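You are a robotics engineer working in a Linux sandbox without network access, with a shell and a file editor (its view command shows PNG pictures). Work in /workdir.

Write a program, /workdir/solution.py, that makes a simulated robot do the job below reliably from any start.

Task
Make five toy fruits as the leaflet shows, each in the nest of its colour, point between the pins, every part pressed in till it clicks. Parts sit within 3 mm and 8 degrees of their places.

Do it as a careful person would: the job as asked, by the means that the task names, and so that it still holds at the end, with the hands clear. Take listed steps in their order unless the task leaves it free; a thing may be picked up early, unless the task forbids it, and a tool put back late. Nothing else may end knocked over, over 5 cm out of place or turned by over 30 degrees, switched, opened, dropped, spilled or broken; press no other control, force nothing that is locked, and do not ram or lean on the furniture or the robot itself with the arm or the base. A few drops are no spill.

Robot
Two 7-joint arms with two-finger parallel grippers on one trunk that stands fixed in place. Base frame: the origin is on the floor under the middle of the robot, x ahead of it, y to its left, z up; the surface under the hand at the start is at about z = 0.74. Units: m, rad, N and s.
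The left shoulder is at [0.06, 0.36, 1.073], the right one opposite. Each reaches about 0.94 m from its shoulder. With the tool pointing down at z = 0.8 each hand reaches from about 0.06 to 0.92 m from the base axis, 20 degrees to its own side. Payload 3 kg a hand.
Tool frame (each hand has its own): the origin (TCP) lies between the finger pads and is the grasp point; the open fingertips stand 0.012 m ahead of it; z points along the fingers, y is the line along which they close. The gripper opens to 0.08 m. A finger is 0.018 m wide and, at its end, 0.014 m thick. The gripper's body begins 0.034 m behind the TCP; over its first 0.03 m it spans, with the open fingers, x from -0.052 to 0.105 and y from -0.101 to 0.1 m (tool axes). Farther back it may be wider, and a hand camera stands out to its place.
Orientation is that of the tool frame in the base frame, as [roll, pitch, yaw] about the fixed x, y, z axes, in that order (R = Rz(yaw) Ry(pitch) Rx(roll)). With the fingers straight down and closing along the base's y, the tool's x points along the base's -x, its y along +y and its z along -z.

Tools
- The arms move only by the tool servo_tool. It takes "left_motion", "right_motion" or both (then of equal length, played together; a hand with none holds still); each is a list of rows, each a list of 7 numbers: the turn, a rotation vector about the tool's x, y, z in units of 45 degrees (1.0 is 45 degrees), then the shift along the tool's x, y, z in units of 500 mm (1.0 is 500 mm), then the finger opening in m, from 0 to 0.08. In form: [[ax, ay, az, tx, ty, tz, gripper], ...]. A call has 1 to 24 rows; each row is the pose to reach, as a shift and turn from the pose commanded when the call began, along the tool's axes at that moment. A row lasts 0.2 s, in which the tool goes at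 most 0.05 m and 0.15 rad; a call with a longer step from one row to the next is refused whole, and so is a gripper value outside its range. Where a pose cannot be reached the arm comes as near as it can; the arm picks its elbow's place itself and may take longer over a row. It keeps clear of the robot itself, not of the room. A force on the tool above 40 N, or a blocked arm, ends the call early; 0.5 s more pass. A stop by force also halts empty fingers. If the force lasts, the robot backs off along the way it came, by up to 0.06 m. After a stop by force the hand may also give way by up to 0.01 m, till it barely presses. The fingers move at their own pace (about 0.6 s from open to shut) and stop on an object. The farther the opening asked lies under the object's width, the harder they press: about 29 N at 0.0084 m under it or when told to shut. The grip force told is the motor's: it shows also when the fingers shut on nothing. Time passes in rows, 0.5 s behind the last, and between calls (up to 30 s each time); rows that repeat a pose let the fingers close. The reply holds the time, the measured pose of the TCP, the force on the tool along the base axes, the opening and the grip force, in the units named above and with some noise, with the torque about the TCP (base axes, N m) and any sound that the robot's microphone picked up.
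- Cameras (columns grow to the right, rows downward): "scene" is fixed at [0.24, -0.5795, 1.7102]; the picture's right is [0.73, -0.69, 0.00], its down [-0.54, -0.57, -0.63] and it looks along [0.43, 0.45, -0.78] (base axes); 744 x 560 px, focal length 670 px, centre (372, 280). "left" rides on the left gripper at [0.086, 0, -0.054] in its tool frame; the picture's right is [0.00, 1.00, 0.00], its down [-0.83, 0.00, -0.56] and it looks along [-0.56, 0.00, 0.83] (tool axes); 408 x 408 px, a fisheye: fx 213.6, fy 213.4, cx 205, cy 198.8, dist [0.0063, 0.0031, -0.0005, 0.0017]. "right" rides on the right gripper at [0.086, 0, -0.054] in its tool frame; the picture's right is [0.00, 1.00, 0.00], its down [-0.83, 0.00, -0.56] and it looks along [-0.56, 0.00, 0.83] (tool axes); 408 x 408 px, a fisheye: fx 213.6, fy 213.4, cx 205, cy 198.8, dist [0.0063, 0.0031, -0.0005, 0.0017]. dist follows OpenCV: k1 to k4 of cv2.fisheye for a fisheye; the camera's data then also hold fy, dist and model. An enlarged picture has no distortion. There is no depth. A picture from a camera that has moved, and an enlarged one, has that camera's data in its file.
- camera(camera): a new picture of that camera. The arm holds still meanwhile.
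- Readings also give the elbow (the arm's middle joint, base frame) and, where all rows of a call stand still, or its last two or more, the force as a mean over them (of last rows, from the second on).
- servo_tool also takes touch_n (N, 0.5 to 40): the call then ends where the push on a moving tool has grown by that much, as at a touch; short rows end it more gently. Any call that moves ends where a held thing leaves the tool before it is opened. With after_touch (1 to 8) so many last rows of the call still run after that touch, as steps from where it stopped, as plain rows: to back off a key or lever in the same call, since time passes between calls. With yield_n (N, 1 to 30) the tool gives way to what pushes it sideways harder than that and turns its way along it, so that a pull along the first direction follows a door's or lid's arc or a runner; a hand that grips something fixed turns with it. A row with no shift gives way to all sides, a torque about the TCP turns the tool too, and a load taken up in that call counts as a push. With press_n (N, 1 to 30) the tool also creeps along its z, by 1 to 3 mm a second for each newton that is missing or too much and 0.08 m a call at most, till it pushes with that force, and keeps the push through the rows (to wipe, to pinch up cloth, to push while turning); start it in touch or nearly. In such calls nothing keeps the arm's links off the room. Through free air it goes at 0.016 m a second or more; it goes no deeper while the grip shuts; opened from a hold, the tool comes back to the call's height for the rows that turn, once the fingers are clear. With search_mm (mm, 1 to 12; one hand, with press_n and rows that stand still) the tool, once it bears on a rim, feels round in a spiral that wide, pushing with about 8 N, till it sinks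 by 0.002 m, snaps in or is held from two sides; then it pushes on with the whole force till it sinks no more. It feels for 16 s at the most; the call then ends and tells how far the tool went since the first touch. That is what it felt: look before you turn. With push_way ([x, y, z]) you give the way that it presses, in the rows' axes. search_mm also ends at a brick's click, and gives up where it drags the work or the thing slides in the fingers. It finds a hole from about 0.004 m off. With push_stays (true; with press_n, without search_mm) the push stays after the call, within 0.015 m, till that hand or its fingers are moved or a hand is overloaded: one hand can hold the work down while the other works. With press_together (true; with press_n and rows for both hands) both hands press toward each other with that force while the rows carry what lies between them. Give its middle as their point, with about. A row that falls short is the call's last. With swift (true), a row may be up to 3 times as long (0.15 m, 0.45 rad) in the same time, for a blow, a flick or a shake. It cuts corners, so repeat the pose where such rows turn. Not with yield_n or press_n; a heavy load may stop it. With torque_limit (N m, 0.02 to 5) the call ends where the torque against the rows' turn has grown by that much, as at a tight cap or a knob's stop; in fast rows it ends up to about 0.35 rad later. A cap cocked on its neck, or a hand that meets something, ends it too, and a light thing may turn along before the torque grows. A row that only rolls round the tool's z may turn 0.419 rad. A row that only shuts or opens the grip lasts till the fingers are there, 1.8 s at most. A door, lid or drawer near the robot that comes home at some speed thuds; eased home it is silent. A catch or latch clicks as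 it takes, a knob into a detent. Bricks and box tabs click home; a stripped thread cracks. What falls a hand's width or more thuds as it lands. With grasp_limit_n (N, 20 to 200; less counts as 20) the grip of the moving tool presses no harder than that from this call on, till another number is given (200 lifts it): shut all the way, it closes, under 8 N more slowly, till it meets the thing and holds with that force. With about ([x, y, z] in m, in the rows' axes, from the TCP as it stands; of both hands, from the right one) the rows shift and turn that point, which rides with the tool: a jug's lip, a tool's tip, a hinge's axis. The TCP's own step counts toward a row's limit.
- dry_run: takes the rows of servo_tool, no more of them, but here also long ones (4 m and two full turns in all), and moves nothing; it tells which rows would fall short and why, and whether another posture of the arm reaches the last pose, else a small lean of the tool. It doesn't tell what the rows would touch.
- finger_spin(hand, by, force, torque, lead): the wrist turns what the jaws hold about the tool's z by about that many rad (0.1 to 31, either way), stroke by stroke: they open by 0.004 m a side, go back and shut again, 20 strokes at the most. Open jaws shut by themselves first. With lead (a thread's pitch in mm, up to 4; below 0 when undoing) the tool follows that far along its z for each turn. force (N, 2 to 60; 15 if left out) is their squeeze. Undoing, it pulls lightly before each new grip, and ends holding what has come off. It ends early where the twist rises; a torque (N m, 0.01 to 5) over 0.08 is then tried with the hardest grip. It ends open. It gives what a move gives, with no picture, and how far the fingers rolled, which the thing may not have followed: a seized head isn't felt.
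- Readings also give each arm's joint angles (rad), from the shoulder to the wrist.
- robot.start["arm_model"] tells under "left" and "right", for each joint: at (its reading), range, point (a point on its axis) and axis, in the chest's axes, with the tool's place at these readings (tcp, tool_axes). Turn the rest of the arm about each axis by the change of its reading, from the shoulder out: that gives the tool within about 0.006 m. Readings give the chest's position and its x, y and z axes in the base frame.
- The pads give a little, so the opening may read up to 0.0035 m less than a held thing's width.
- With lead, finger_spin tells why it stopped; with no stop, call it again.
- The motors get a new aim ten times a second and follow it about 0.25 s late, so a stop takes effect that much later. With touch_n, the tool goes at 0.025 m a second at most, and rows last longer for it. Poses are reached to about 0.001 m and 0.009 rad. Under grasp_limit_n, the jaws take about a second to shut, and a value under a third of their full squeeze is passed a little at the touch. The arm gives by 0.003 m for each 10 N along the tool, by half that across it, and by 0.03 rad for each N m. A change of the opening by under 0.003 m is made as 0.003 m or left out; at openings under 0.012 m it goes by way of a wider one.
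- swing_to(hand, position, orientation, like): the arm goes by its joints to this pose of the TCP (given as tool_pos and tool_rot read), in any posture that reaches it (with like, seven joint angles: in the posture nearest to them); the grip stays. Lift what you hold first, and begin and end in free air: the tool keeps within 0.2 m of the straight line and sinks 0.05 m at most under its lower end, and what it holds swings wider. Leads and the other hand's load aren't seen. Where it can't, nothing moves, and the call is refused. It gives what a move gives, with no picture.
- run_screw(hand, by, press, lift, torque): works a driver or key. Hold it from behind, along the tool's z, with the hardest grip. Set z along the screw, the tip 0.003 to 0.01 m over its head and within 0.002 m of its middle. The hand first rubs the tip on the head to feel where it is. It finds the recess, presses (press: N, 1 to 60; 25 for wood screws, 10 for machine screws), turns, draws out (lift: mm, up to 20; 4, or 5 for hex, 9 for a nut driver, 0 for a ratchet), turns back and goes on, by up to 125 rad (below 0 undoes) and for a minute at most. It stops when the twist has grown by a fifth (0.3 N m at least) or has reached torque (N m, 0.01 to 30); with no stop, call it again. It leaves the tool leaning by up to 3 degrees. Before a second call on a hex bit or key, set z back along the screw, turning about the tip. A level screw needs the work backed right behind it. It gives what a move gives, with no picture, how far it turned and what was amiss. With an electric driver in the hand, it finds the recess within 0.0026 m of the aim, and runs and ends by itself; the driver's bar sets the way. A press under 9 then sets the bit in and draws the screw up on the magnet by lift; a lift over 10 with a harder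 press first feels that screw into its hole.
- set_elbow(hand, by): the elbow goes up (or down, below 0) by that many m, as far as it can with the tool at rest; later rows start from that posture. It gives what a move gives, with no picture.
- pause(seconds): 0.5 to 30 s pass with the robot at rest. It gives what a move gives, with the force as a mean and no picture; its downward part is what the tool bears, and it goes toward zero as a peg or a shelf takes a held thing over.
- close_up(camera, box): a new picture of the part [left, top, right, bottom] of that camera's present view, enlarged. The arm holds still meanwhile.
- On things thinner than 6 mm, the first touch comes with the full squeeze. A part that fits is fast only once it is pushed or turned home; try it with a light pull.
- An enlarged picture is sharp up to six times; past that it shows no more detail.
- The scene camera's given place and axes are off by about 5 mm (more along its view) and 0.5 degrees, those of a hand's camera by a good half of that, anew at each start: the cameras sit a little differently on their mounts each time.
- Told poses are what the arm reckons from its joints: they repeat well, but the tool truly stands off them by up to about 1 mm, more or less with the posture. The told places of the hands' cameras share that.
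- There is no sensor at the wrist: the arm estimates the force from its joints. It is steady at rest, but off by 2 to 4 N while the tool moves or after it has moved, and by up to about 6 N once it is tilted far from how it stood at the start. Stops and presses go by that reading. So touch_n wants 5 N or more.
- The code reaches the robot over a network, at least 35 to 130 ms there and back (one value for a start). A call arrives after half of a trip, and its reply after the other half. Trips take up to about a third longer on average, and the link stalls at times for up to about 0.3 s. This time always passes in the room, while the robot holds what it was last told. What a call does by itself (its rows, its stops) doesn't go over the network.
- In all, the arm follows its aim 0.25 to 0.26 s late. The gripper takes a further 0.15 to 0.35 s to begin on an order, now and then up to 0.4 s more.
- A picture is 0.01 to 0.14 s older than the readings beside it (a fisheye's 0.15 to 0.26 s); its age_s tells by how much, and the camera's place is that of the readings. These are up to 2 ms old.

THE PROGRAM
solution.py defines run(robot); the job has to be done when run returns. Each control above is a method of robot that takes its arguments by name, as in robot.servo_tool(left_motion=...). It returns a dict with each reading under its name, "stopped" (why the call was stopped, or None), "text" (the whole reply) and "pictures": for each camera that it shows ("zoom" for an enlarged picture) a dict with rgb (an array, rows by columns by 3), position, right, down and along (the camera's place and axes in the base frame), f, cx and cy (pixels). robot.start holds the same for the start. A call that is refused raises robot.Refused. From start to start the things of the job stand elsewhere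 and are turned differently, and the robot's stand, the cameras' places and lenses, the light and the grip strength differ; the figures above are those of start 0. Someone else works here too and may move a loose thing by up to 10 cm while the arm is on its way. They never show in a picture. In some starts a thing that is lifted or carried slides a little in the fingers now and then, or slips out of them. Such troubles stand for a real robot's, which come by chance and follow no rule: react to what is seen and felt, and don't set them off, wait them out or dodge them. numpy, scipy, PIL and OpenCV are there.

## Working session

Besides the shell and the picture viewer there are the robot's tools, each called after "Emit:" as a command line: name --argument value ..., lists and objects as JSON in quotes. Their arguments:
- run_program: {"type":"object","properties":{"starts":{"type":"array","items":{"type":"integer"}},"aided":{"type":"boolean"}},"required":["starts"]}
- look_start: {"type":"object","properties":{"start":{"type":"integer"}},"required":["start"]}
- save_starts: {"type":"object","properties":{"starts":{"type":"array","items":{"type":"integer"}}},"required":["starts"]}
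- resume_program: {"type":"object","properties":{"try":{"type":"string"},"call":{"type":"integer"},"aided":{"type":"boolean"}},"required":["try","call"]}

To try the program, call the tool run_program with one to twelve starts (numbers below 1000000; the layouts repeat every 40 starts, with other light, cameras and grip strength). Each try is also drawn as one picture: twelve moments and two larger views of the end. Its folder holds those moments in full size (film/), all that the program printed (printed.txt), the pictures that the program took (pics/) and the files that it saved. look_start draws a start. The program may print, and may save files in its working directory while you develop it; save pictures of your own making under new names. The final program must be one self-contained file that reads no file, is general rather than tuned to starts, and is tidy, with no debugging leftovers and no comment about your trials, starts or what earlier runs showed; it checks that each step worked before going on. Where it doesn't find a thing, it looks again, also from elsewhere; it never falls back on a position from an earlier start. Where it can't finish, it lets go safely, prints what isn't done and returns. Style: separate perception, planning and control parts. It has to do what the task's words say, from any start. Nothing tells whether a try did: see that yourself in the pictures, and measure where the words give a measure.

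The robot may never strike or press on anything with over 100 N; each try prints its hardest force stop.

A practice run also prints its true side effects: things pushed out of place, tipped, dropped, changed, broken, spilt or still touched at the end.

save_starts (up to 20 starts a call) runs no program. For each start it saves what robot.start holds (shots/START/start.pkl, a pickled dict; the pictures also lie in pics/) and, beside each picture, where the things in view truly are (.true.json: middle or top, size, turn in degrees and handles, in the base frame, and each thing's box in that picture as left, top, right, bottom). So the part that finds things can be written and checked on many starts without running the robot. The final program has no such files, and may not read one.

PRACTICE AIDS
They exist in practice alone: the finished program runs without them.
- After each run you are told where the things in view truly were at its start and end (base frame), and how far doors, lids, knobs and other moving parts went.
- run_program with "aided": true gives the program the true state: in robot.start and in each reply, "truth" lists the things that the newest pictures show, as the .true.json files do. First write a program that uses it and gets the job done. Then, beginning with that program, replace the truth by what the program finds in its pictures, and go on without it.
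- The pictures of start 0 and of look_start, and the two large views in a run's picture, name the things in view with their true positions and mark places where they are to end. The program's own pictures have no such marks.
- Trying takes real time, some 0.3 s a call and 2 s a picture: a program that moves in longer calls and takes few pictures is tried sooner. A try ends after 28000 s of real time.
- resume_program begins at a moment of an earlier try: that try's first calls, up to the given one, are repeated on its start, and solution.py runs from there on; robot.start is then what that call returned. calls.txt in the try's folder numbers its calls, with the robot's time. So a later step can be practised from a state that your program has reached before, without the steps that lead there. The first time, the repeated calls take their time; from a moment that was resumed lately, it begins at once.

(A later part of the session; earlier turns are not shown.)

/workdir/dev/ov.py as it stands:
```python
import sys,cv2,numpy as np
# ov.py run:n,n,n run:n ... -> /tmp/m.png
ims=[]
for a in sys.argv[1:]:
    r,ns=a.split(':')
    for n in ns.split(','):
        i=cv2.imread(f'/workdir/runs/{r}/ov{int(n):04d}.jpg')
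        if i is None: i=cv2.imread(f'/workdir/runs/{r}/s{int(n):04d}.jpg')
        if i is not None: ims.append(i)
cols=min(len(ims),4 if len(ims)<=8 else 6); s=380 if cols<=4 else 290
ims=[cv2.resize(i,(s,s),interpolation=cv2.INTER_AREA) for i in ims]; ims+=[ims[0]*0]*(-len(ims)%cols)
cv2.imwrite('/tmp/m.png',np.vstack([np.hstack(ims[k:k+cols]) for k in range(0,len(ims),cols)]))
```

```bash
cd /workdir && cat src/p2*.py
```

```text
# ---------------------------------------------------------------------------------------
# Perception
# ---------------------------------------------------------------------------------------

# Hue, its half range and the least saturation of each colour, after white balance.
COLOURS = {"red": (1.5, 12, 0.44), "orange": (23.5, 8.5, 0.45), "yellow": (51.5, 10.5, 0.45),
           "green": (82, 17, 0.36), "leaf": (130, 25, 0.28), "purple": (271, 24, 0.3)}
FRUIT_COLOURS = [colour for colour in COLOURS if colour != "leaf"]
POOR_FIT, FAIR_FIT, GOOD_FIT = 0.3, 0.62, 0.78


def ramp(values, middle, width):
    return np.clip(0.5 + (values - middle) / width, 0, 1).astype(np.float32)


def sample(image, pixels):
    pixels = pixels.astype(np.float32)
    return cv2.remap(image, pixels[..., 0], pixels[..., 1], cv2.INTER_LINEAR)


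def white_balance(rgb):
    """The tint of the palest things in a picture."""
    pixels = cv2.blur(rgb, (3, 3)).reshape(-1, 3).astype(np.float32)
    paleness = pixels.min(1)
    low, high = np.percentile(paleness, [88, 98])
    white = pixels[(paleness >= low) & (paleness <= high)].mean(0)
    return white / white.mean()


class View:
    """An enlarged picture with the pose of the camera that took it."""

    def __init__(self, picture, pose, white):
        self.pose = pose
        self.focal = picture["f"]
        self.centre = np.array([picture["cx"], picture["cy"]]) - 0.5
        self.image = cv2.GaussianBlur(picture["rgb"].astype(np.float32), (0, 0), 0.7) / white
        self.size = np.array(self.image.shape[1::-1])
        self.hsv = cv2.cvtColor(cv2.GaussianBlur(self.image, (0, 0), 0.8) + 2, cv2.COLOR_RGB2HSV)
        self.blind = np.zeros(self.image.shape[:2], np.uint8)

    def without(self, clouds):
        """The same view, blind to what lies before or behind the hulls of some point clouds."""
        view = copy.copy(self)
        view.blind = self.blind.copy()
        for cloud in clouds:
            pixels = self.project(cloud[self.depth(cloud) > 0.02])
            if len(pixels):
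                cv2.fillConvexPoly(view.blind, cv2.convexHull(np.rint(pixels).astype(np.int32)), 1)
        return view

    def project(self, points):
        local = transform(inverse(self.pose), points)
        return local[..., :2] / np.maximum(local[..., 2:], MM) * self.focal + self.centre

    def ray(self, pixel):
        """Direction through a pixel, of unit depth."""
        return self.pose[:3, :3] @ np.r_[(pixel - self.centre) / self.focal, 1]

    def depth(self, point):
        return (point - self.pose[:3, 3]) @ self.pose[:3, 2]

    def scale(self, point):
        """Pixels per m at a point."""
        return self.focal / max(self.depth(point), 0.01)

    def shows(self, pixels, margin=6):
        column, row = np.moveaxis(np.clip(pixels, 0, self.size - 1).astype(int), -1, 0)
        inside = np.all((pixels > margin) & (pixels < self.size - margin), axis=-1)
        return inside & (self.blind[row, column] == 0)

    def likeness(self, colour):
        """How much each pixel is of a named colour, of any colour, or dark: 0 to 1."""
        hue, saturation, value = np.moveaxis(self.hsv, -1, 0)
        if colour == "dark":
            return ramp(-np.log(value + 10), -4.4, 1.3)
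        if colour == "any":
            return ramp(saturation, 0.28, 0.25)
        middle, half_range, least = COLOURS[colour]
        off = np.abs((hue - middle + 180) % 360 - 180)
        return ramp(-off, -half_range, 6) * ramp(saturation, least, 0.3)


class Wire:
    """Straight edges, given in mm, with the thing to the left of each as it is seen."""

    def __init__(self, edges):
        start, end = np.moveaxis(np.array(edges, float) * MM, 1, 0)
        self.points = np.vstack([start + t * (end - start) for t in np.linspace(0.1, 0.9, 9)])
        self.tangents = np.tile(unit(end - start), (9, 1))

    def outline(self, view, pose):
        ahead, here = (view.project(transform(pose, self.points + step * self.tangents))
                       for step in (0.1 * MM, 0))
        return self.points, unit(ahead - here) @ [[0, 1], [-1, 0]]


class Solid:
    """A dense cloud of surface points whose silhouette is matched with pictures."""

    def __init__(self, points):
        self.points = thin_out(points, 0.2 * MM)
        self.coarse = thin_out(points, 0.8 * MM)
        self.sparse = thin_out(points, 3.5 * MM)

    def outline(self, view, pose):
        """The points that lie on the silhouette, and its outward normals there."""
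        pixels = view.project(transform(pose, self.points))
        cell = 0.35 * MM * view.scale(pose[:3, 3])
        corner = pixels.min(0) - 4 * cell
        cells = np.clip(np.rint((pixels - corner) / cell), 0, 600).astype(int)
        mask = fill(cells, cells.max(0) + 5)
        contour = max(cv2.findContours(mask, cv2.RETR_EXTERNAL, cv2.CHAIN_APPROX_NONE)[0], key=len)
        contour = contour[:, 0].astype(float)
        tangents = gaussian_filter1d(contour, 2.0, axis=0, order=1, mode="wrap")[::2]
        normals = unit(tangents) @ [[0, 1], [-1, 0]]
        inner = cv2.erode(mask, np.ones((5, 5), np.uint8))
        outer = np.flatnonzero(inner[cells[:, 1], cells[:, 0]] == 0)
        nearest = cKDTree(pixels[outer]).query(corner + (contour[::2] + 2.5 * normals) * cell)[1]
        return self.points[outer[nearest]], normals


def fill(cells, size):
    """A mask of the given size that covers the cells and the gaps between them."""
    cells = cells[np.all((cells >= 0) & (cells < size), axis=1)]
    mask = np.zeros(size[::-1], np.uint8)
    mask[cells[:, 1], cells[:, 0]] = 1
    return cv2.morphologyEx(mask, cv2.MORPH_CLOSE, np.ones((3, 3), np.uint8))


SHAPES = {"back": Solid(shell_points(True)), "face": Solid(shell_points(False)),
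          "sprig": Solid(sprig_points())}


def find_edges(view, likeness, pixels, normals, span):
    """Distance along each normal to the edge where the colour ends, and whether one is there."""
    steps = np.arange(-span - 16, span + 6.01, 0.5)
    lines = pixels[:, None] + normals[:, None] * steps[:, None]
    contrast = np.linalg.norm(gaussian_filter1d(sample(view.image, lines), 1.5, 1, 1), axis=2)
    colour = sample(likeness, lines)
    fading = np.maximum(-gaussian_filter1d(colour, 5, 1, 1), 0)
    # Sheen makes the colour fade a little before the true edge.
    faded = lfilter([0.07], [1, -0.93], fading) * (1 - gaussian_filter1d(colour, 3, 1))
    fading = np.maximum(fading, faded)
    peak = (contrast * fading)[:, 32:-12].argmax(1) + 32
    rows = np.arange(len(pixels))
    around = np.arange(-1, 2)
    for _ in range(4):
        climb = contrast[rows[:, None], peak[:, None] + around].argmax(1) - 1
        peak = peak + climb
    before, top, after = contrast[rows[:, None], peak[:, None] + around].T
    fine = np.clip(0.5 * (before - after) / np.minimum(before - 2 * top + after, -1e-6), -0.5, 0.5)
    return steps[peak] + 0.5 * fine, fading[rows, peak] > 0.004


@dataclass
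class Fit:
    pose: np.ndarray
    quality: float      # share of the model's outline that lies on an edge of the picture


def fit_outline(views, shape, colour, guess, spread, search=2.5, visible=None):
    """Refine a pose until the shape's outline lies on the edges of the colour.

    spread says how far the pose may stray from the guess (mm and degrees, along the guess's
    own axes), search how far off the edges may lie at first (mm). visible picks the model
    points that nothing hides.
    """
    likenesses = [view.likeness(colour) for view in views]
    change, stiffness = np.zeros(6), (0.3 / np.array(spread)) ** 2
    for reach in (search, search, search / 2, search / 2, 0.8, 0.5, 0.5):
        pose, matches, expected = guess @ twist(change), [], 0
        for view, likeness in zip(views, likenesses):
            points, normals = shape.outline(view, pose)
            pixels = view.project(transform(pose, points))
            per_mm = view.scale(transform(pose, points.mean(0))) * MM
            offsets, found = find_edges(view, likeness, pixels, normals, max(2.5, reach * per_mm))
            seen = view.shows(pixels) & (True if visible is None else visible(points))
            found &= seen
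            expected += seen.sum()
            edges = pixels + normals * offsets[:, None]
            matches.append((view, points[found], normals[found] / max(per_mm, 4), edges[found]))

        def misfit(six):
            moved = guess @ twist(six)
            return np.concatenate([((view.project(transform(moved, points)) - edges) * normals).sum(1)
                                   for view, points, normals, edges in matches])

        misfits = misfit(change)
        slopes = np.stack([misfit(change + step) - misfits for step in 0.01 * np.eye(6)], 1) / 0.01
        step = np.zeros(6)
        for width in np.geomspace(reach, max(0.12, reach / 5), 12):
            weighted = slopes.T / (1 + ((misfits + slopes @ step) / width) ** 2)
            step = -np.linalg.solve(weighted @ slopes + np.diag(stiffness),
                                    weighted @ misfits + stiffness * change)
        change = change + step
    return Fit(guess @ twist(change), np.sum(np.abs(misfit(change)) < 0.25) / max(expected, 40))


def best_cover(likeness, cell, view, shape, guess, within):
    """Slide a shape across a coarse picture; return how well it covers the colour at best, and where."""
    origin = view.project(guess[:3, 3])
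    pixels = view.project(transform(guess, shape.coarse))
    inside = fill(np.rint((pixels - origin) / cell).astype(int) + 35, np.array([71, 71]))
    band = cv2.dilate(inside, np.ones((7, 7), np.uint8)) - inside
    inside = cv2.erode(inside, cv2.getStructuringElement(cv2.MORPH_CROSS, (3, 3)))
    kernel = inside / max(inside.sum(), 1) - 0.6 * band / max(band.sum(), 1)
    reach = int(within / MM)
    window = cv2.getRectSubPix(likeness, (71 + 2 * reach,) * 2, tuple((origin + 0.5) / cell + 0.5))
    _, score, _, place = cv2.minMaxLoc(cv2.matchTemplate(window, kernel.astype(np.float32), cv2.TM_CCORR))
    return score, origin + (np.array(place) - reach) * cell


def rough_poses(views, shape, colour, guesses, within, count):
    """Move each guess to where it covers the colour best in all views; return the best few."""
    coarse = []
    for view in views:
        cell = MM * view.scale(guesses[0][:3, 3])
        likeness = np.where(view.blind, np.float32(0.5), view.likeness(colour))
        likeness = cv2.resize(likeness, None, fx=1 / cell, fy=1 / cell, interpolation=cv2.INTER_AREA)
        coarse.append((np.pad(likeness, 1), cell, view))
    ranked = []
    for guess in guesses:
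        scores, pixels = zip(*(best_cover(*picture, shape, guess, within) for picture in coarse))
        place = crossing(views, pixels, guess[:3, 3])
        ranked.append((np.mean(scores), rigid(place, guess[:3, :3])))
    chosen = []
    for score, pose in sorted(ranked, key=lambda entry: -entry[0]):
        if score > 0.3 and len(chosen) < count and all(angle(pose, c) > 18 for c in chosen):
            chosen.append(pose)
    return chosen


def crossing(views, pixels, near):
    """Where the rays through a pixel of each view meet; on a single ray, the point nearest to near."""
    matrix, vector = 0.01 * np.eye(3), 0.01 * near
    for view, pixel in zip(views, pixels):
        ray = unit(view.ray(pixel))
        across = np.eye(3) - np.outer(ray, ray)
        matrix, vector = matrix + across, vector + across @ view.pose[:3, 3]
    return np.linalg.solve(matrix, vector)


def find_part(views, kind, colour, guesses, within, spread=(8, 8, 8, 6, 6, 15), count=3):
    """The best fit of a part near any of the guesses; its quality is 0 if nothing is there."""
    best = Fit(guesses[0], 0.0)
    for _ in range(2):
        for pose in rough_poses(views, SHAPES[kind], colour, guesses, within, count):
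            fit = fit_outline(views, SHAPES[kind], colour, pose, np.array(spread))
            best = max(best, fit, key=lambda f: f.quality)
        if not 0.3 < best.quality < 0.85:
            break
        guesses = [rigid(best.pose[:3, 3], guess[:3, :3]) for guess in guesses]
    return best


def find_level(views, kind, colour, spot):
    """The best fit of a part that lies level and the right way up near a spot."""
    return find_part(views, kind, colour, [rigid(spot) @ turn("z", yaw) for yaw in range(0, 360, 10)], 0.025)


def find_tumbled(views, kind, colour, spot):
    """The best fit of a part that may lie in any way near a spot."""
    heights = np.linspace(-1, 1, 50)
    guesses = [rigid(spot) @ turn("z", 137.5 * index) @ turn("y", np.degrees(np.arccos(height)))
               @ turn("z", yaw) for index, height in enumerate(heights) for yaw in range(0, 360, 24)]
    rough = rough_poses(views, SHAPES[kind], colour, guesses, 0.025, 10)
    if not rough:
        return Fit(rigid(spot), 0.0)
    guesses = [pose @ twist(np.r_[0, 0, 0, nudge]) for pose in rough for nudge in grid(*[[0, -10, 10]] * 3)]
    return find_part(views, kind, colour, guesses, 0.006, (8, 8, 8, 15, 15, 15), 6)


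def find_held(view, kind, colour, guess):
    """The fit of a part in the fingers, taken as not having turned unless that fits clearly worse."""
    steady = find_part([view], kind, colour, [guess], 0.004, (1, 0.5, 1, 0.1, 0.1, 0.1))
    turned = find_part([view], kind, colour, around(guess, [-12, 0, 12], [-12, 0, 12]), 0.006,
                       (1, 0.5, 1, 5, 8, 8))
    return turned if turned.quality > steady.quality + 0.07 else steady


def align_groove(view, pose):
    """A face shell's pose, turned about its z axis until its groove lies on the one in the picture."""
    along, across = np.radians(np.mgrid[-62:30:2, -13:13.1:0.5])
    band = np.stack([np.sin(along) * np.cos(across), np.sin(across), np.cos(along) * np.cos(across)], -1)
    shade = np.log(view.hsv[..., 2] + 10)

    def sharpness(turned):
        profiles = sample(shade, view.project(transform(turned, SHELL_RADIUS * band)))
        slopes = gaussian_filter1d(profiles, 4, axis=1, order=1)[:, 6:-6]
        return np.linalg.norm(unit(slopes - slopes.mean(1, keepdims=True)).mean(0))

    return max((pose @ turn("z", yaw) for yaw in np.arange(-30, 30.1, 0.5)), key=sharpness)


def looks_hollow(view, pose):
    """Whether a shell turns its inside, with the rib and posts, toward the camera."""
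    per_mm = MM * view.scale(pose[:3, 3])
    steps = np.arange(-10, 10.1, 0.5)
    pixels = view.project(pose[:3, 3]) + grid(steps, steps).reshape(len(steps), -1, 2) * per_mm
    shade = np.log(cv2.GaussianBlur(view.hsv[..., 2], (0, 0), 0.3 * per_mm) + 10)
    return np.mean(np.hypot(*np.gradient(sample(shade, pixels)))) > 0.034


def around(pose, pitches, yaws):
    """A pose and its neighbours, turned about its own y and z axes."""
    return [pose] + [pose @ turn("y", pitch) @ turn("z", yaw) for pitch in pitches for yaw in yaws]


def on_table(point):
    return (WORK_X[0] < point[0] < WORK_X[1] and WORK_Y[0] < point[1] < WORK_Y[1]
            and TABLE_Z - 0.01 < point[2] < TABLE_Z + 0.06)


def coloured_spots(view, colour):
    """Places just above the table where a picture shows a good patch of a colour."""
    per_m = view.focal * -view.ray(view.size / 2)[2] / (view.pose[2, 3] - PART_Z)
    mask = ((view.likeness(colour) > 0.6) & (view.blind == 0)).astype(np.uint8)
    mask = cv2.morphologyEx(mask, cv2.MORPH_OPEN, np.ones((3, 3), np.uint8))
    merged = cv2.dilate(mask, np.ones((int(10 * MM * per_m),) * 2, np.uint8))
    count, labels = cv2.connectedComponents(merged)
    spots = []
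    for label in range(1, count):
        pixels = np.argwhere((labels == label) & (mask > 0))[:, ::-1]
        ray = view.ray(pixels.mean(0))
        if len(pixels) > (8 * MM * per_m) ** 2 and ray[2] < -0.3:
            spots.append(view.pose[:3, 3] + ray * (PART_Z - view.pose[2, 3]) / ray[2])
    return spots


def identify(view, colour, spot):
    """Kind and fit of a part near a spot, taking it to lie level."""
    kind = "sprig" if colour == "leaf" else "back" if looks_hollow(view, rigid(spot)) else "face"
    return kind, find_level([view], kind, colour, spot)


def calibrate_mount(views, opening):
    """The camera's true pose on the hand, from pictures of both pads given in the tool's frame."""
    edges = np.array([[(6.65, 2, 11.72), (6.65, 7.5, 11.72)], [(9.15, 9.3, 10), (9.15, 9.3, -4)],
                      [(8, 7.92, -5.75), (-8, 7.92, -5.75)], [(-8.44, 6.5, -5.33), (-8.44, 1.5, -5.33)]])
    edges[..., 1] += opening / 2 / MM
    edges = np.vstack([edges[:, ::-1], edges * [1, -1, 1]]) * MM
    pads = Wire(transform(inverse(CAMERA_MOUNT), edges) / MM)
    fit = Fit(CAMERA_MOUNT, 0.0)
    for search in (8, 2):
        fit = fit_outline(views, pads, "dark", fit.pose, np.array([9, 9, 9, 0.4, 0.4, 0.4]), search)
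    return Fit(CAMERA_MOUNT @ inverse(fit.pose) @ CAMERA_MOUNT, fit.quality)


LABEL_OFFSETS = [(2 - index) * NEST_PITCH for index in range(5)]
LABEL_CORNERS = np.array([(-4.5, -20, 0), (-4.5, 20, 0), (4.5, 20, 0), (4.5, -20, 0)])
LABELS = Wire([(LABEL_CORNERS[[k, k - 1]] + [0, offset / MM, 0])
               for offset in LABEL_OFFSETS for k in range(4)])


def rough_jig(views):
    """Pose of the middle label: where five coloured bars stand in a row on a grey plate."""
    cell = 2 * MM
    xs, ys = np.arange(*WORK_X, cell), np.arange(*WORK_Y, cell)
    plane = grid(xs, ys, [LABEL_Z]).reshape(len(xs), len(ys), 3)
    total, weight = np.zeros((2, len(xs), len(ys)), np.float32)
    for view in views:
        pixels = view.project(plane)
        total += sample(view.likeness("any"), pixels) * view.shows(pixels)
        weight += view.shows(pixels)
    coloured = total / np.maximum(weight, 1)
    offsets = grid(np.arange(-40, 41), np.arange(-80, 81), [0]).reshape(81, 161, 3) * cell
    best = (-1, None)
    for yaw in range(-21, 22, 3):
        x, y, _ = np.moveaxis(transform(turn("z", -yaw), offsets), -1, 0)
        from_label = np.abs(y[..., None] - LABEL_OFFSETS).min(-1)
        bars = (np.abs(x) < 4 * MM) & (from_label < 19 * MM)
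        plate = (np.abs(x - 10 * MM) < 14 * MM) & (from_label < 31 * MM) & ~bars
        score = cv2.filter2D(coloured, -1, (bars / bars.sum() - plate / plate.sum()).astype(np.float32))
        place = plane[np.unravel_index(score.argmax(), score.shape)]
        best = max(best, (score.max(), rigid(place) @ turn("z", yaw)), key=lambda entry: entry[0])
    return best[1]


def fit_jig(view, guess, search):
    return fit_outline([view], LABELS, "any", guess, np.array([5, 5, 2, 0.05, 0.05, search / 3]), search)


def label_colours(view, jig):
    """The colour of each label, from left to right."""
    bar = grid(np.linspace(-2, 2, 3), np.linspace(-15, 15, 7), [0])[None] * MM
    return [max(FRUIT_COLOURS, key=lambda colour: sample(
        view.likeness(colour), view.project(transform(jig @ shift(y=offset), bar))).mean())
        for offset in LABEL_OFFSETS]


def find_leaflet(views):
    """Pose of the middle of the leaflet's foot: the leaning plane on which two pictures agree."""
    cell = 5 * MM
    heights, ys = np.arange(0.02, 0.2, cell), np.arange(-0.65, 0.5, cell)
    sheet = grid(heights, ys, [0]).reshape(len(heights), len(ys), 3)[..., ::-1]
    shades = [np.log(cv2.GaussianBlur(view.image.mean(-1), (0, 0), 1.5) + 10) for view in views]
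    width = int(LEAFLET_SIZE[0] / cell)
    best = (-1, None)
    for foot, yaw in grid(np.arange(0.6, 1.15, cell), np.arange(-24, 25, 2)):
        pose = shift(foot, 0, TABLE_Z) @ turn("z", yaw)
        points = transform(pose @ turn("y", LEAFLET_LEAN), sheet)
        slopes = []
        for view, shade in zip(views, shades):
            pixels = view.project(points)
            slope = np.gradient(sample(shade, pixels), axis=1) * view.shows(pixels)
            slopes.append(slope / np.sqrt(cv2.blur(slope ** 2, (5, 5)) + 1e-4))
        agreement = np.convolve((slopes[0] * slopes[1]).mean(0), np.ones(width) / width, "same")
        best = max(best, (agreement.max(), pose @ shift(y=ys[agreement.argmax()])),
                   key=lambda entry: entry[0])
    return Fit(best[1], best[0])
```

```bash
cd /workdir && cat dev/hook.py dev/x_common.py dev/x_stuck.py dev/x_drop.py dev/ed.py dev/sm.py dev/lg.py; ls runs | tail -20; ls; ls runs/058_start58
```

```text
# ======================= dev hook =======================
import pickle as _pk, time as _tm, traceback as _tb
np.set_printoptions(precision=2, suppress=True, linewidth=170)
VERBOSE = globals().get('VERBOSE', False)
_LOG = open("log.txt", "w", buffering=1)
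_S = dict(n=0, t=0.0, truth={}, ov=0, save=SAVE_VIEWS)
def _log(*a):
    print(f"[{_S['n']:4d} {_S['t']:6.1f}]", *a, file=_LOG)
def _p(T):
    return f"({T[0,3]*1e3:.1f},{T[1,3]*1e3:.1f},{T[2,3]*1e3:.1f}) h{heading(T):.1f} l{lean(T):.1f}"
def _d(T):
    return f"d{np.round(T[:3,3]*1e3,1)} r{np.round(rotation_vector(T),1)}"
_print = print
def print(*a, **k):
    if "file" not in k: _log("PRINT", *a)
    _print(*a, **k)
_call = Link.call
def _c(self, name, **kw):
    _S['n'] += 1
    r = _call(self, name, **kw)
    _S['t'] = r.get('time_s', _S['t'])
    if r.get('truth'):
        _S['truth'] = r['truth']
    if VERBOSE and name == 'servo_tool':
        side = 'left' if 'left_motion' in kw or kw.get('hand') == 'left' else 'right'
        _log('   v', side, len(kw[side + '_motion']), np.round(kw[side + '_motion'][-1], 2), r[side + '_tool_pos'], r[side + '_tool_rot'], r[side + '_joint angles'], r['text'].split('time_s')[0][:200].replace('\n', ' '))
    if 'right_elbow' in r and r['right_elbow'][1] < _S.get('elbow', 0): _S['elbow'] = r['right_elbow'][1]; _S['elbow_n'] = _S['n']
    if name == 'swing_to': _log('   swing', r[kw['hand'] + '_joint angles'], r[kw['hand'] + '_elbow'])
    heard = [l for l in r['text'].splitlines() if l.startswith('heard')]
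    opts = {k: v for k, v in kw.items() if not k.endswith('motion') and k not in ('box', 'camera', 'push_way')}
    if r.get('stopped') or heard or opts:
        side = 'left' if 'left_motion' in kw or kw.get('hand') == 'left' else 'right'
        _log('   call', name, opts, 'STOPPED ' + str(r['stopped']) if r.get('stopped') else '', heard, r.get(side + '_wrist_force'), r.get(side + '_tool_pos'), r.get(side + '_opening'))
    return r
Link.call = _c
_vi = View.__init__
def _v(self, picture, pose, white):
    _vi(self, picture, pose, white); self.picture = {k: picture[k] for k in ('rgb', 'f', 'cx', 'cy')}; self.white = white
View.__init__ = _v
_look = Hand.look
def _l(self, point, radius):
    v = _look(self, point, radius); v.n = _S['n']; v.tool = self.pose; v.side = self.side; v.opening = self.opening; v.truth = _S['truth']
    if _S['save']:
        _pk.dump(dict(picture=v.picture, white=v.white, pose=v.pose, tool=v.tool, side=v.side, opening=v.opening, truth=v.truth), open(f"v{v.n:04d}.pkl", "wb"))
    return v
Hand.look = _l
def _ov(v, shape, pose, text):
    im = np.clip(v.image * 1.2, 0, 255).astype(np.uint8); im[::4, ::4][v.blind[::4, ::4] > 0] = (0, 0, 255)
    try:
        for a in v.project(transform(pose, shape.outline(v, pose)[0]))[::2]:
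            cv2.circle(im, tuple(np.rint(np.clip(a, -999, 999)).astype(int).tolist()), 1, (255, 255, 255), -1)
    except Exception: pass
    cv2.putText(im, f"{getattr(v,'n',0)} " + text, (2, 14), 0, 0.5, (0, 255, 255), 1)
    cv2.imwrite(f"ov{getattr(v,'n',0):04d}.jpg", im[..., ::-1])
def _terr(v, kind, colour, pose):
    tr = getattr(v, 'truth', None)
    if not tr: return ''
    tr = tr['things'] if isinstance(tr, dict) else tr
    c = [t for t in tr if (('leaf sprig' in t['name']) if kind == 'sprig' else (colour in t['name'] and 'shell' in t['name']))]
    if not c: return ''
    ctr = transform(pose, np.array([-0.0006 if kind == 'sprig' else 0.0036, 0, 0]))
    t = min(c, key=lambda t: np.linalg.norm(np.array(t['centre'])[:2] - ctr[:2]) + 0.003 * (kind not in t['name']))
    return f"ERR {np.round((ctr - t['centre']) * 1e3, 1)} yaw {(heading(pose) - t['yaw'] - 90 + 180) % 360 - 180:.1f} [{t['name']}]"
_fp = find_part
def find_part(views, kind, colour, *a, **k):
    t = _tm.process_time(); f = _fp(views, kind, colour, *a, **k); view = views[-1]
    if _S['save']: _pk.dump(dict(kind=kind, colour=colour, a=a, k=k, pose=f.pose, q=f.quality, why=_S.get('why'), views=[v.n for v in views], blind=[np.packbits(v.blind) for v in views]), open(f"f{view.n:04d}.pkl", "wb"))
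    _log(f"  find{len(views)} {kind} {colour} q{f.quality:.2f} {_p(f.pose)} {_terr(view, kind, colour, f.pose)} {_tm.process_time()-t:.1f}s")
    for v in views: _ov(v, SHAPES[kind], f.pose, f"{kind} {colour} q{f.quality:.2f}")
    return f
_ag = align_groove
def align_groove(view, pose):
    p = _ag(view, pose); _log(f"  groove {_p(pose)} -> {_p(p)} {_terr(view, 'face', '', p)}")
    _pk.dump(dict(picture=view.picture, white=view.white, pose=view.pose, truth=view.truth, guess=pose), open(f"groove{view.n:04d}.pkl", "wb"))
    return p
_fj = fit_jig
def fit_jig(view, *a, **k):
    f = _fj(view, *a, **k); _log(f"  jig q{f.quality:.2f} {_p(f.pose)}"); _ov(view, LABELS, f.pose, f"jig q{f.quality:.2f}"); return f
_fo = fit_outline
def fit_outline(views, shape, colour, guess, *a, **k):
    f = _fo(views, shape, colour, guess, *a, **k)
    if 'visible' in k:
        v = views[0]; _log(f"  seat {colour} q{f.quality:.2f} {_p(guess)} -> {_p(f.pose)} {_terr(v, 'back', colour, f.pose)}"); _ov(v, shape, f.pose, f"seat q{f.quality:.2f}")
        _pk.dump(dict(picture=v.picture, white=v.white, pose=v.pose, tool=v.tool, side=v.side, opening=v.opening, truth=v.truth, colour=colour, guess=guess), open(f"seat{v.n:04d}.pkl", "wb"))
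    return f
_fl = find_leaflet
def find_leaflet(views):
    t = _tm.process_time(); f = _fl(views); _log(f"  leaflet q{f.quality:.2f} {_p(f.pose)} {_tm.process_time()-t:.1f}s"); return f
_cm = calibrate_mount
def calibrate_mount(*a):
    f = _cm(*a); _log(f"  mount q{f.quality:.2f} {_d(inverse(CAMERA_MOUNT) @ f.pose)}"); return f
_pt = plan_transfer
def plan_transfer(world, arms, part, *a, **k):
    t = _tm.process_time(); p = _pt(world, arms, part, *a, **k)
    _log(f"PLAN {part} at {_p(part.pose)}:", p and f"{p.grasp.side} {([k for k, v in globals().items() if v is p.grasp.hold] + ['EXTRA'])[0]} az{p.grasp.azimuth} p{p.grasp.pitch} {'F' * p.grasp.flipped} -> {p.target} cost {p.cost:.0f}", f"{_tm.process_time()-t:.1f}s"); return p
_wrap_done = 1
def _wrap(name):
    f = getattr(Job, name)
    def g(self, *a, **k):
        _S['why'] = name
        _log(name, *[str(x) if isinstance(x, (str, Part)) else getattr(x, 'side', None) or getattr(x, 'colour', '') for x in a])
        g0 = getattr(a[0], 'grip', None) if a else None
        if name in ('confirm',) and isinstance(a[0], Hand): _log('  joints', a[0].side, self.link.readings[a[0].side + '_joint angles'])
        r = f(self, *a, **k)
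        if name == 'check_grip': _log('  slide', _d(inverse(g0) @ a[0].grip), a[0].opening)
        if name == 'pick': _log('  grip', _d(a[0].grip), a[0].opening)
        if isinstance(r, np.ndarray) and r.shape == (4, 4): _log("  ->", name, _p(r), _d(r) if name in ('pick', 'measure_in_hand') else '', {s: h.opening for s, h in self.hands.items()})
        return r
    setattr(Job, name, g)
for _n in WRAP:
    if hasattr(Job, _n): _wrap(_n)
_run = run
def run(robot):
    try:
        _run(robot)
    except Exception:
        _log(_tb.format_exc()); _print(_tb.format_exc())
    _log("END cpu", _tm.process_time())
    _print("calls", _S['n'], "time", _S['t'], "elbow", _S.get("elbow"), _S.get("elbow_n"))

# ---- experiment helpers (dev only) ----
import pickle
class Proxy:
    def __init__(self, robot, number):
        self._r = robot
        self.start = dict(pickle.load(open(f'/workdir/shots/{number}/start.pkl', 'rb')))
        self.start.update({k: v for k, v in robot.start.items() if k not in ('pictures',)})
        if 'left_tool_pos' not in robot.start:
            self.start.update({k: v for k, v in robot.pause(seconds=0.5).items() if k != 'pictures'})
    def __getattr__(self, name):
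        return getattr(self._r, name)
def snap(hand, name, point=None, radius=0.035):
    v = hand.look(transform(hand.pose, np.array([0, 0, 0.008])) if point is None else point, radius)
    im = np.clip(255 * (v.image / 255) ** 0.7, 0, 255).astype(np.uint8)
    cv2.putText(im, f'{name} {hand.opening*1e3:.1f}', (2, 30), 0, 0.6, (255, 0, 0), 2)
    cv2.imwrite(f's{_S["n"]:04d}.jpg', im[..., ::-1])
    return v

# ---- experiment helpers (dev only) ----
import pickle
class Proxy:
    def __init__(self, robot, number):
        self._r = robot
        self.start = dict(pickle.load(open(f'/workdir/shots/{number}/start.pkl', 'rb')))
        self.start.update({k: v for k, v in robot.start.items() if k not in ('pictures',)})
        if 'left_tool_pos' not in robot.start:
            self.start.update({k: v for k, v in robot.pause(seconds=0.5).items() if k != 'pictures'})
    def __getattr__(self, name):
        return getattr(self._r, name)
def snap(hand, name, point=None, radius=0.035):
    v = hand.look(transform(hand.pose, np.array([0, 0, 0.008])) if point is None else point, radius)
    im = np.clip(255 * (v.image / 255) ** 0.7, 0, 255).astype(np.uint8)
    cv2.putText(im, f'{name} {hand.opening*1e3:.1f}', (2, 30), 0, 0.6, (255, 0, 0), 2)
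    cv2.imwrite(f's{_S["n"]:04d}.jpg', im[..., ::-1])
    return v
VERBOSE = False
def run(robot):
    job = Job(Proxy(robot, 11)); w = job.world
    job.hands['left'].mount = CAMERA_MOUNT @ twist(np.array([-0.1, -1.4, 1.3, 0, 0, 0.1]))
    job.hands['right'].mount = CAMERA_MOUNT @ twist(np.array([-3.3, -1.9, 2.3, -0.1, -0.1, -0.1]))
    w.jig = shift(0.6304, -0.084, 0.7525)
    w.nests = [Nest(c, o, {}) for c, o in zip(['orange', 'yellow', 'red', 'purple', 'green'], LABEL_OFFSETS)]
    for i, nest in enumerate(w.nests):
        for kind in KINDS[:3 if i == 0 else 1 if i == 4 else 2]:
            p = w.part_for(kind, nest); p.missing = False; nest.add(p, w.seat(kind, nest))
    job.link.clicks = w.joints()
    nest = w.nests[4]
    part = w.part_for('sprig', nest); part.missing = False
    hand = job.hands['right']; job.active = 'right'
    hand.grasp = Grasp('right', LEAF_HOLD, 0, PITCH, False); seat = w.seat('sprig', nest)
    hand.grip = inverse(hand.grasp.tool(seat)) @ seat @ shift(z=-2.5 * MM)
    job.stand_back(hand, part, seat)
    for _ in range(6):
        if part.seated: break
        try: job.advance('sprig', nest)
        except Trouble as t:
            print(t); job.recover()
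    job.finish()
PITCH = 0

# ---- experiment: every part is let go once, at a random row of its first carry ----
import os
_rng = np.random.default_rng()
_dropped = set()
DROP_KINDS = globals().get('DROP_KINDS', ('back', 'sprig', 'face'))
_play = Hand.play
def _play2(self, steps, **options):
    part = self.load
    moving = [k for k, s in enumerate(steps) if k == 0 or distance(s, steps[k - 1]) > 0.002]
    if part is not None and not options and id(part) not in _dropped and part.kind in DROP_KINDS and distance(steps[-1], np.eye(4)) > 0.008:
        hits = [k for k in moving if _rng.random() < 0.05]
        if hits:
            k = hits[0]; _dropped.add(id(part))
            steps = steps[:k + 4]; steps += steps[-1:] * (k + 4 - len(steps))
            rows = [[*map(float, np.r_[rotation_vector(s) / 45, s[:3, 3] / 0.5]), 0.0 if i < k - 1 else float(self.opening + 0.012)] for i, s in enumerate(steps)]
            self.link.call("servo_tool", **{self.side + "_motion": rows})
            self.link.call("pause", seconds=0.5)
            _log('DROP', str(part), _p(self.pose))
            return _play(self, [np.eye(4)] * 3)
    return _play(self, steps, **options)
Hand.play = _play2
def sub(f,a,b,cnt=1):
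    f='/workdir/src/'+{'0':'p0_head','1':'p1_models','2':'p2_vision','3':'p3_plan','4':'p4_control','5':'p5_job'}.get(f,f)+'.py'
    s=open(f).read(); assert s.count(a)==cnt,(f,s.count(a),a); open(f,'w').write(s.replace(a,b))
def cut(f,a,b,new):
    f='/workdir/src/'+{'0':'p0_head','1':'p1_models','2':'p2_vision','3':'p3_plan','4':'p4_control','5':'p5_job'}.get(f,f)+'.py'
    s=open(f).read(); assert s.count(a)==1,(f,s.count(a),a); i=s.index(a); j=s.index(b,i+1) if b else len(s); open(f,'w').write(s[:i]+new+s[j:])
"""summary of runs: python3 dev/sm.py 028"""
import sys,re,glob,ast
import numpy as np
for d in sorted(sum((glob.glob(f'/workdir/runs/{p}*') for p in sys.argv[1:]),[])):
    try: L=open(d+'/log.txt').read().splitlines()
    except Exception: continue
    j3=[abs(ast.literal_eval(l[l.rindex('['):])[2]) for l in L if '  joints' in l]
    snaps=sum(l.count('heard: snap') for l in L)
    print(d.split('/')[-1], 'snaps',snaps,'plans',sum('PLAN' in l for l in L),'inspect',sum('] inspect' in l for l in L),'glimpse',sum('] glimpse' in l for l in L),'swing',sum('swing_to' in l for l in L),'j3max',max(j3,default=0), L[-1][:60])
    for l in L:
        if ('PRINT' in l and 'All five' not in l) or 'Traceback' in l or 'Error' in l or ('heard' in l and 'snap' not in l) or ('STOPPED' in l and 'as much as was asked' not in l):
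            print('    ',re.sub(r'\s+',' ',l)[:190])
import sys,re
f=f'/workdir/runs/{sys.argv[1]}/log.txt'; a,b=(int(sys.argv[2]),int(sys.argv[3])) if len(sys.argv)>3 else (0,10**9)
for l in open(f):
    m=re.match(r'\[\s*(\d+)\s+([\d.]+)\] (.*)',l)
    if not m: print(l.rstrip()); continue
    n=int(m[1]); t=m[3]
    if not a<=n<=b: continue
    if re.match(r'(confirm|check_grip|place|stand_back|  jig|  joints|recover|pick)',t): continue
    if 'touch_n' in t and 'STOPPED' not in t: continue
    t=re.sub(r" \{'left.*\}",'',t); t=re.sub(r' \d+\.\ds$','',t); t=re.sub(r'\[[a-z ]+\]$','',t); t=t.replace('call servo_tool ','')
    t=re.sub(r'STOPPED stopped in row \d+ \(\w+ hand\): the force on the tool changed.*?got','TOUCH',t)
    print(n,t[:200])
048_start50
048_start51
048_start52
049_start52
050_start51
051_start51
052_start51
053_start51
054_start51
055_start51
056_start51
057_start51
058_start53
058_start54
058_start55
058_start56
058_start57
058_start58
058_start59
058_start92
build.sh
dev
pics
runs
shots
solution.py
src
src_v2
src_v3
src_v4
start0
calls.txt
film
film.png
groove0177.pkl
groove0179.pkl
groove0198.pkl
groove0200.pkl
groove1033.pkl
groove1035.pkl
groove1069.pkl
groove1071.pkl
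groove1092.pkl
groove1094.pkl
groove1331.pkl
groove1333.pkl
groove1401.pkl
groove1403.pkl
log.txt
ov0025.jpg
ov0033.jpg
ov0034.jpg
ov0035.jpg
ov0036.jpg
ov0037.jpg
ov0038.jpg
ov0039.jpg
ov0040.jpg
ov0041.jpg
ov0042.jpg
ov0043.jpg
ov0044.jpg
ov0045.jpg
ov0046.jpg
ov0047.jpg
ov0048.jpg
ov0057.jpg
ov0058.jpg
ov0059.jpg
ov0060.jpg
ov0061.jpg
ov0062.jpg
ov0064.jpg
ov0066.jpg
ov0068.jpg
ov0071.jpg
ov0073.jpg
ov0075.jpg
ov0078.jpg
ov0079.jpg
ov0080.jpg
ov0089.jpg
ov0090.jpg
ov0102.jpg
ov0104.jpg
ov0115.jpg
ov0116.jpg
ov0123.jpg
ov0124.jpg
ov0136.jpg
ov0138.jpg
ov0151.jpg
ov0152.jpg
ov0153.jpg
ov0154.jpg
ov0164.jpg
ov0165.jpg
ov0177.jpg
ov0179.jpg
ov0187.jpg
ov0188.jpg
ov0198.jpg
ov0200.jpg
ov0213.jpg
ov0214.jpg
ov0215.jpg
ov0224.jpg
ov0225.jpg
ov0235.jpg
ov0237.jpg
ov0253.jpg
ov0254.jpg
ov0264.jpg
ov0265.jpg
ov0276.jpg
ov0278.jpg
ov0293.jpg
ov0294.jpg
ov0305.jpg
ov0306.jpg
ov0318.jpg
ov0320.jpg
ov0330.jpg
ov0351.jpg
ov0352.jpg
ov0353.jpg
ov0354.jpg
ov0355.jpg
ov0356.jpg
ov0357.jpg
ov0358.jpg
ov0359.jpg
ov0369.jpg
ov0373.jpg
ov0375.jpg
ov0377.jpg
ov0381.jpg
ov0394.jpg
ov0404.jpg
ov0415.jpg
ov0424.jpg
ov0435.jpg
ov0448.jpg
ov0459.jpg
ov0470.jpg
ov0481.jpg
ov0492.jpg
ov0506.jpg
ov0516.jpg
ov0526.jpg
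ov0535.jpg
ov0546.jpg
ov0547.jpg
ov0556.jpg
ov0557.jpg
ov0567.jpg
ov0569.jpg
ov0583.jpg
ov0584.jpg
ov0592.jpg
ov0593.jpg
ov0605.jpg
ov0607.jpg
ov0618.jpg
ov0619.jpg
ov0628.jpg
ov0629.jpg
ov0638.jpg
ov0640.jpg
ov0649.jpg
ov0650.jpg
ov0659.jpg
ov0661.jpg
ov0670.jpg
ov0671.jpg
ov0685.jpg
ov0687.jpg
ov0696.jpg
ov0697.jpg
ov0712.jpg
ov0714.jpg
ov0723.jpg
ov0724.jpg
ov0739.jpg
ov0741.jpg
ov0750.jpg
ov0751.jpg
ov0760.jpg
ov0762.jpg
ov0771.jpg
ov0772.jpg
ov0781.jpg
ov0783.jpg
ov0790.jpg
ov0791.jpg
ov0805.jpg
ov0807.jpg
ov0816.jpg
ov0817.jpg
ov0832.jpg
ov0834.jpg
ov0841.jpg
ov0842.jpg
ov0856.jpg
ov0858.jpg
ov0867.jpg
ov0868.jpg
ov0882.jpg
ov0884.jpg
ov0893.jpg
ov0894.jpg
ov0903.jpg
ov0905.jpg
ov0914.jpg
ov0915.jpg
ov0929.jpg
ov0931.jpg
ov0940.jpg
ov0941.jpg
ov0956.jpg
ov0958.jpg
ov0966.jpg
ov0967.jpg
ov0981.jpg
ov0983.jpg
ov0992.jpg
ov0993.jpg
ov1008.jpg
ov1011.jpg
ov1012.jpg
ov1022.jpg
ov1023.jpg
ov1033.jpg
ov1035.jpg
ov1046.jpg
ov1047.jpg
ov1056.jpg
ov1057.jpg
ov1069.jpg
ov1071.jpg
ov1080.jpg
ov1081.jpg
ov1092.jpg
ov1094.jpg
ov1105.jpg
ov1110.jpg
ov1123.jpg
ov1136.jpg
ov1145.jpg
ov1158.jpg
ov1185.jpg
ov1198.jpg
ov1202.jpg
ov1204.jpg
ov1206.jpg
ov1217.jpg
ov1218.jpg
ov1219.jpg
ov1220.jpg
ov1221.jpg
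ov1231.jpg
ov1235.jpg
ov1237.jpg
ov1239.jpg
ov1242.jpg
ov1251.jpg
ov1252.jpg
ov1262.jpg
ov1264.jpg
ov1278.jpg
ov1287.jpg
ov1288.jpg
ov1297.jpg
ov1299.jpg
ov1310.jpg
ov1311.jpg
ov1320.jpg
ov1321.jpg
ov1331.jpg
ov1333.jpg
ov1344.jpg
ov1353.jpg
ov1354.jpg
ov1365.jpg
ov1367.jpg
ov1379.jpg
ov1389.jpg
ov1390.jpg
ov1401.jpg
ov1403.jpg
pics
printed.txt
seat0123.pkl
seat0164.pkl
seat0187.pkl
seat0556.pkl
seat0592.pkl
seat0628.pkl
seat0649.pkl
seat0670.pkl
seat0696.pkl
seat0723.pkl
seat0750.pkl
seat0771.pkl
seat0790.pkl
seat0816.pkl
seat0841.pkl
seat0867.pkl
seat0893.pkl
seat0914.pkl
seat0940.pkl
seat0966.pkl
seat0992.pkl
seat1022.pkl
seat1056.pkl
seat1080.pkl
seat1287.pkl
seat1320.pkl
seat1353.pkl
seat1389.pkl
solution.py
```

```bash
cd /workdir && python3 dev/lg.py 058_start58 320 480 | cut -c1-190; python3 dev/ov.py 058_start58:369,373,375,377
```

```text
320   find1 back purple q0.89 (624.6,-96.0,772.0) h0.1 l0.2 
325    {'press_n': 16}  ['heard: snap'] [-1.8, 3.3, 13.7] [0.6249, -0.0961, 0.7828] 0.0178
327 advance back green
327 PLAN green back shell at (559.0,235.8,759.8) h-24.6 l0.7: left DEEP_HOLD az0 p0  -> seat cost 1
330   find1 back green q0.98 (558.5,235.9,760.1) h-25.4 l0.2 
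337   grip d[-0.   0.7  6.9] r[  -0.  -179.7    0.4] 0.0328
338    {} STOPPED stopped in row 16 (left hand): the held thing left the tool; the commanded pose is now the measured one [] [3.6, -0.4, 0.0] [0.5803, -0.1576, 0.82] 0.0194
338 PRINT Trouble: the left arm stopped in row 16 (left hand): the held thing left the tool; the commanded pose is now the measured one
339    call pause {'seconds': 1.5}  [] [-1.5, -1.2, 0.9] [0.42, -0.4495, 1.0001] 0.0176
339 advance back green
339 survey 
339 glimpse   
342    swing [-0.668, -0.487, 0.429, 2.716, 0.26, 0.899, -0.452] [0.0168, 0.282, 1.3868]
342    call swing_to {'hand': 'left', 'position': [0.4191, 0.4506, 1.0], 'orientation': [-3.136, -0.0020000000000000018, 3.141], 'like': [0, 0, 0, 2, 0, 1, 0]}  [] [0.5, -1.2, 0.7] [0.4186, 
351   find1 face red q0.93 (594.5,-277.6,758.4) h-22.1 l2.8 
352   find1 face yellow q0.96 (685.5,-371.6,761.5) h3.6 l1.0 
353   find1 face green q0.94 (623.5,-373.3,762.0) h-16.5 l1.4 
354   find1 face green q0.81 (604.0,-105.8,761.6) h-72.6 l22.5 
355   find1 sprig leaf q0.88 (746.7,-157.7,757.9) h-3.2 l5.6 
356   find1 sprig leaf q0.86 (746.7,-97.0,758.0) h7.6 l5.9 
357   find1 sprig leaf q0.82 (746.5,-34.2,758.2) h1.7 l6.6 
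358   find1 sprig leaf q0.77 (750.3,33.1,754.2) h-5.7 l5.8 
359   find1 face purple q0.95 (571.4,-338.9,757.9) h-81.4 l1.1 
359 glimpse   
369   find1 sprig leaf q0.99 (745.3,28.9,758.0) h-6.5 l5.4 
369 inspect green back shell 
377   find3 back green q0.82 (603.2,-106.4,762.4) h-70.9 l138.8 
377 PLAN green back shell at (603.2,-106.4,762.4) h-70.9 l138.8: left DEEP_HOLD az42 p-170  -> other hand cost 183
381   find1 back green q0.97 (602.8,-106.9,762.9) h-71.4 l140.3 
386    {'touch_n': 7} TOUCH [] [-0.1, 0.3, 0.5] [0.5938, -0.1087, 0.7778] 0.0378
386 PRINT Trouble: the fingers met something beside the green back shell
387    call pause {'seconds': 1.5}  [] [-2.2, -0.6, 1.2] [0.4194, -0.4495, 0.9998] 0.08
388 advance back green
388 PLAN green back shell at (602.8,-106.9,762.9) h-71.4 l140.3: left DEEP_HOLD az42 p-165 F -> other hand cost 203
394   find1 back green q0.95 (603.3,-106.9,762.0) h-71.4 l139.6 
397    {'touch_n': 7} TOUCH [] [1.8, 2.8, 1.6] [0.5943, -0.1085, 0.7776] 0.0378
397 PRINT Trouble: the fingers met something beside the green back shell
398    call pause {'seconds': 1.5}  [] [-4.0, -2.0, -0.4] [0.4194, -0.4495, 0.9998] 0.08
399 advance back green
399 PLAN green back shell at (603.3,-106.9,762.0) h-71.4 l139.6: left DEEP_HOLD az42 p-160  -> other hand cost 234
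404   find1 back green q0.98 (603.0,-106.9,762.9) h-71.8 l140.4 
409    {'touch_n': 7} TOUCH [] [2.0, 0.3, -0.1] [0.5959, -0.1062, 0.7774] 0.0378
409 PRINT Trouble: the fingers met something beside the green back shell
410    call pause {'seconds': 1.5}  [] [-3.9, -0.9, -1.4] [0.4194, -0.4495, 0.9998] 0.08
411 advance back green
411 PLAN green back shell at (603.0,-106.9,762.9) h-71.8 l140.4: left DEEP_HOLD az-42 p170 F -> other hand cost 234
415   find1 back green q0.97 (603.3,-106.5,762.7) h-71.4 l140.3 
418    {'touch_n': 7} TOUCH [] [2.0, 1.0, 2.9] [0.5932, -0.116, 0.7828] 0.0428
418 PRINT Trouble: the fingers met something beside the green back shell
419    call pause {'seconds': 1.5}  [] [-1.5, -2.3, -1.5] [0.4194, -0.4495, 0.9998] 0.08
420 advance back green
420 PLAN green back shell at (603.3,-106.5,762.7) h-71.4 l140.3: left DEEP_HOLD az42 p-175 F -> other hand cost 254
424   find1 back green q0.93 (603.6,-106.8,762.2) h-71.2 l139.7 
429    {'touch_n': 7} TOUCH [] [1.1, 0.9, 1.8] [0.5931, -0.1115, 0.7785] 0.0388
429 PRINT Trouble: the fingers met something beside the green back shell
430    call pause {'seconds': 1.5}  [] [-1.3, -0.4, -0.8] [0.4194, -0.4495, 0.9998] 0.08
431 advance back green
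431 PLAN green back shell at (603.6,-106.8,762.2) h-71.2 l139.7: left DEEP_HOLD az-42 p165  -> other hand cost 283
435   find1 back green q0.94 (603.3,-106.1,762.3) h-71.5 l139.0 
439    {'touch_n': 7} TOUCH [] [0.5, -0.5, 0.6] [0.5939, -0.1156, 0.7817] 0.0378
439 PRINT Trouble: the fingers met something beside the green back shell
440    call pause {'seconds': 1.5}  [] [-2.0, -2.3, -1.4] [0.4194, -0.4494, 0.9998] 0.08
441 advance back green
441 PLAN green back shell at (603.3,-106.1,762.3) h-71.5 l139.0: right DEEP_HOLD az42 p-165  -> other hand cost 290
448   find1 back green q0.98 (603.5,-106.5,763.5) h-72.7 l140.0 
453    {'touch_n': 7} TOUCH [] [-2.0, -2.6, 1.2] [0.5953, -0.1073, 0.7785] 0.038
453 PRINT Trouble: the fingers met something beside the green back shell
454    call pause {'seconds': 1.5}  [] [-1.9, -2.2, 1.3] [0.5953, -0.1074, 0.7785] 0.038
455 advance back green
455 PLAN green back shell at (603.5,-106.5,763.5) h-72.7 l140.0: right DEEP_HOLD az-42 p170  -> other hand cost 281
459   find1 back green q0.97 (603.4,-106.2,763.0) h-71.0 l140.2 
464    {'touch_n': 7} TOUCH [] [-5.2, -0.3, 2.3] [0.5922, -0.1161, 0.7825] 0.041
464 PRINT Trouble: the fingers met something beside the green back shell
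465    call pause {'seconds': 1.5}  [] [-5.5, -0.3, 2.7] [0.5924, -0.116, 0.7825] 0.041
466 advance back green
466 PLAN green back shell at (603.4,-106.2,763.0) h-71.0 l140.2: right EXTRA az66 p-175 F -> table cost 283
470   find1 back green q0.95 (603.6,-106.8,762.2) h-71.5 l139.7 
473    {'touch_n': 7} TOUCH [] [-4.9, -1.1, 0.4] [0.5931, -0.1147, 0.773] 0.047
473 PRINT Trouble: the fingers met something beside the green back shell
474    call pause {'seconds': 1.5}  [] [-4.6, -0.6, 0.5] [0.5932, -0.1146, 0.7731] 0.047
475 advance back green
475 PLAN green back shell at (603.6,-106.8,762.2) h-71.5 l139.7: right EXTRA az-66 p175 F -> table cost 303
```

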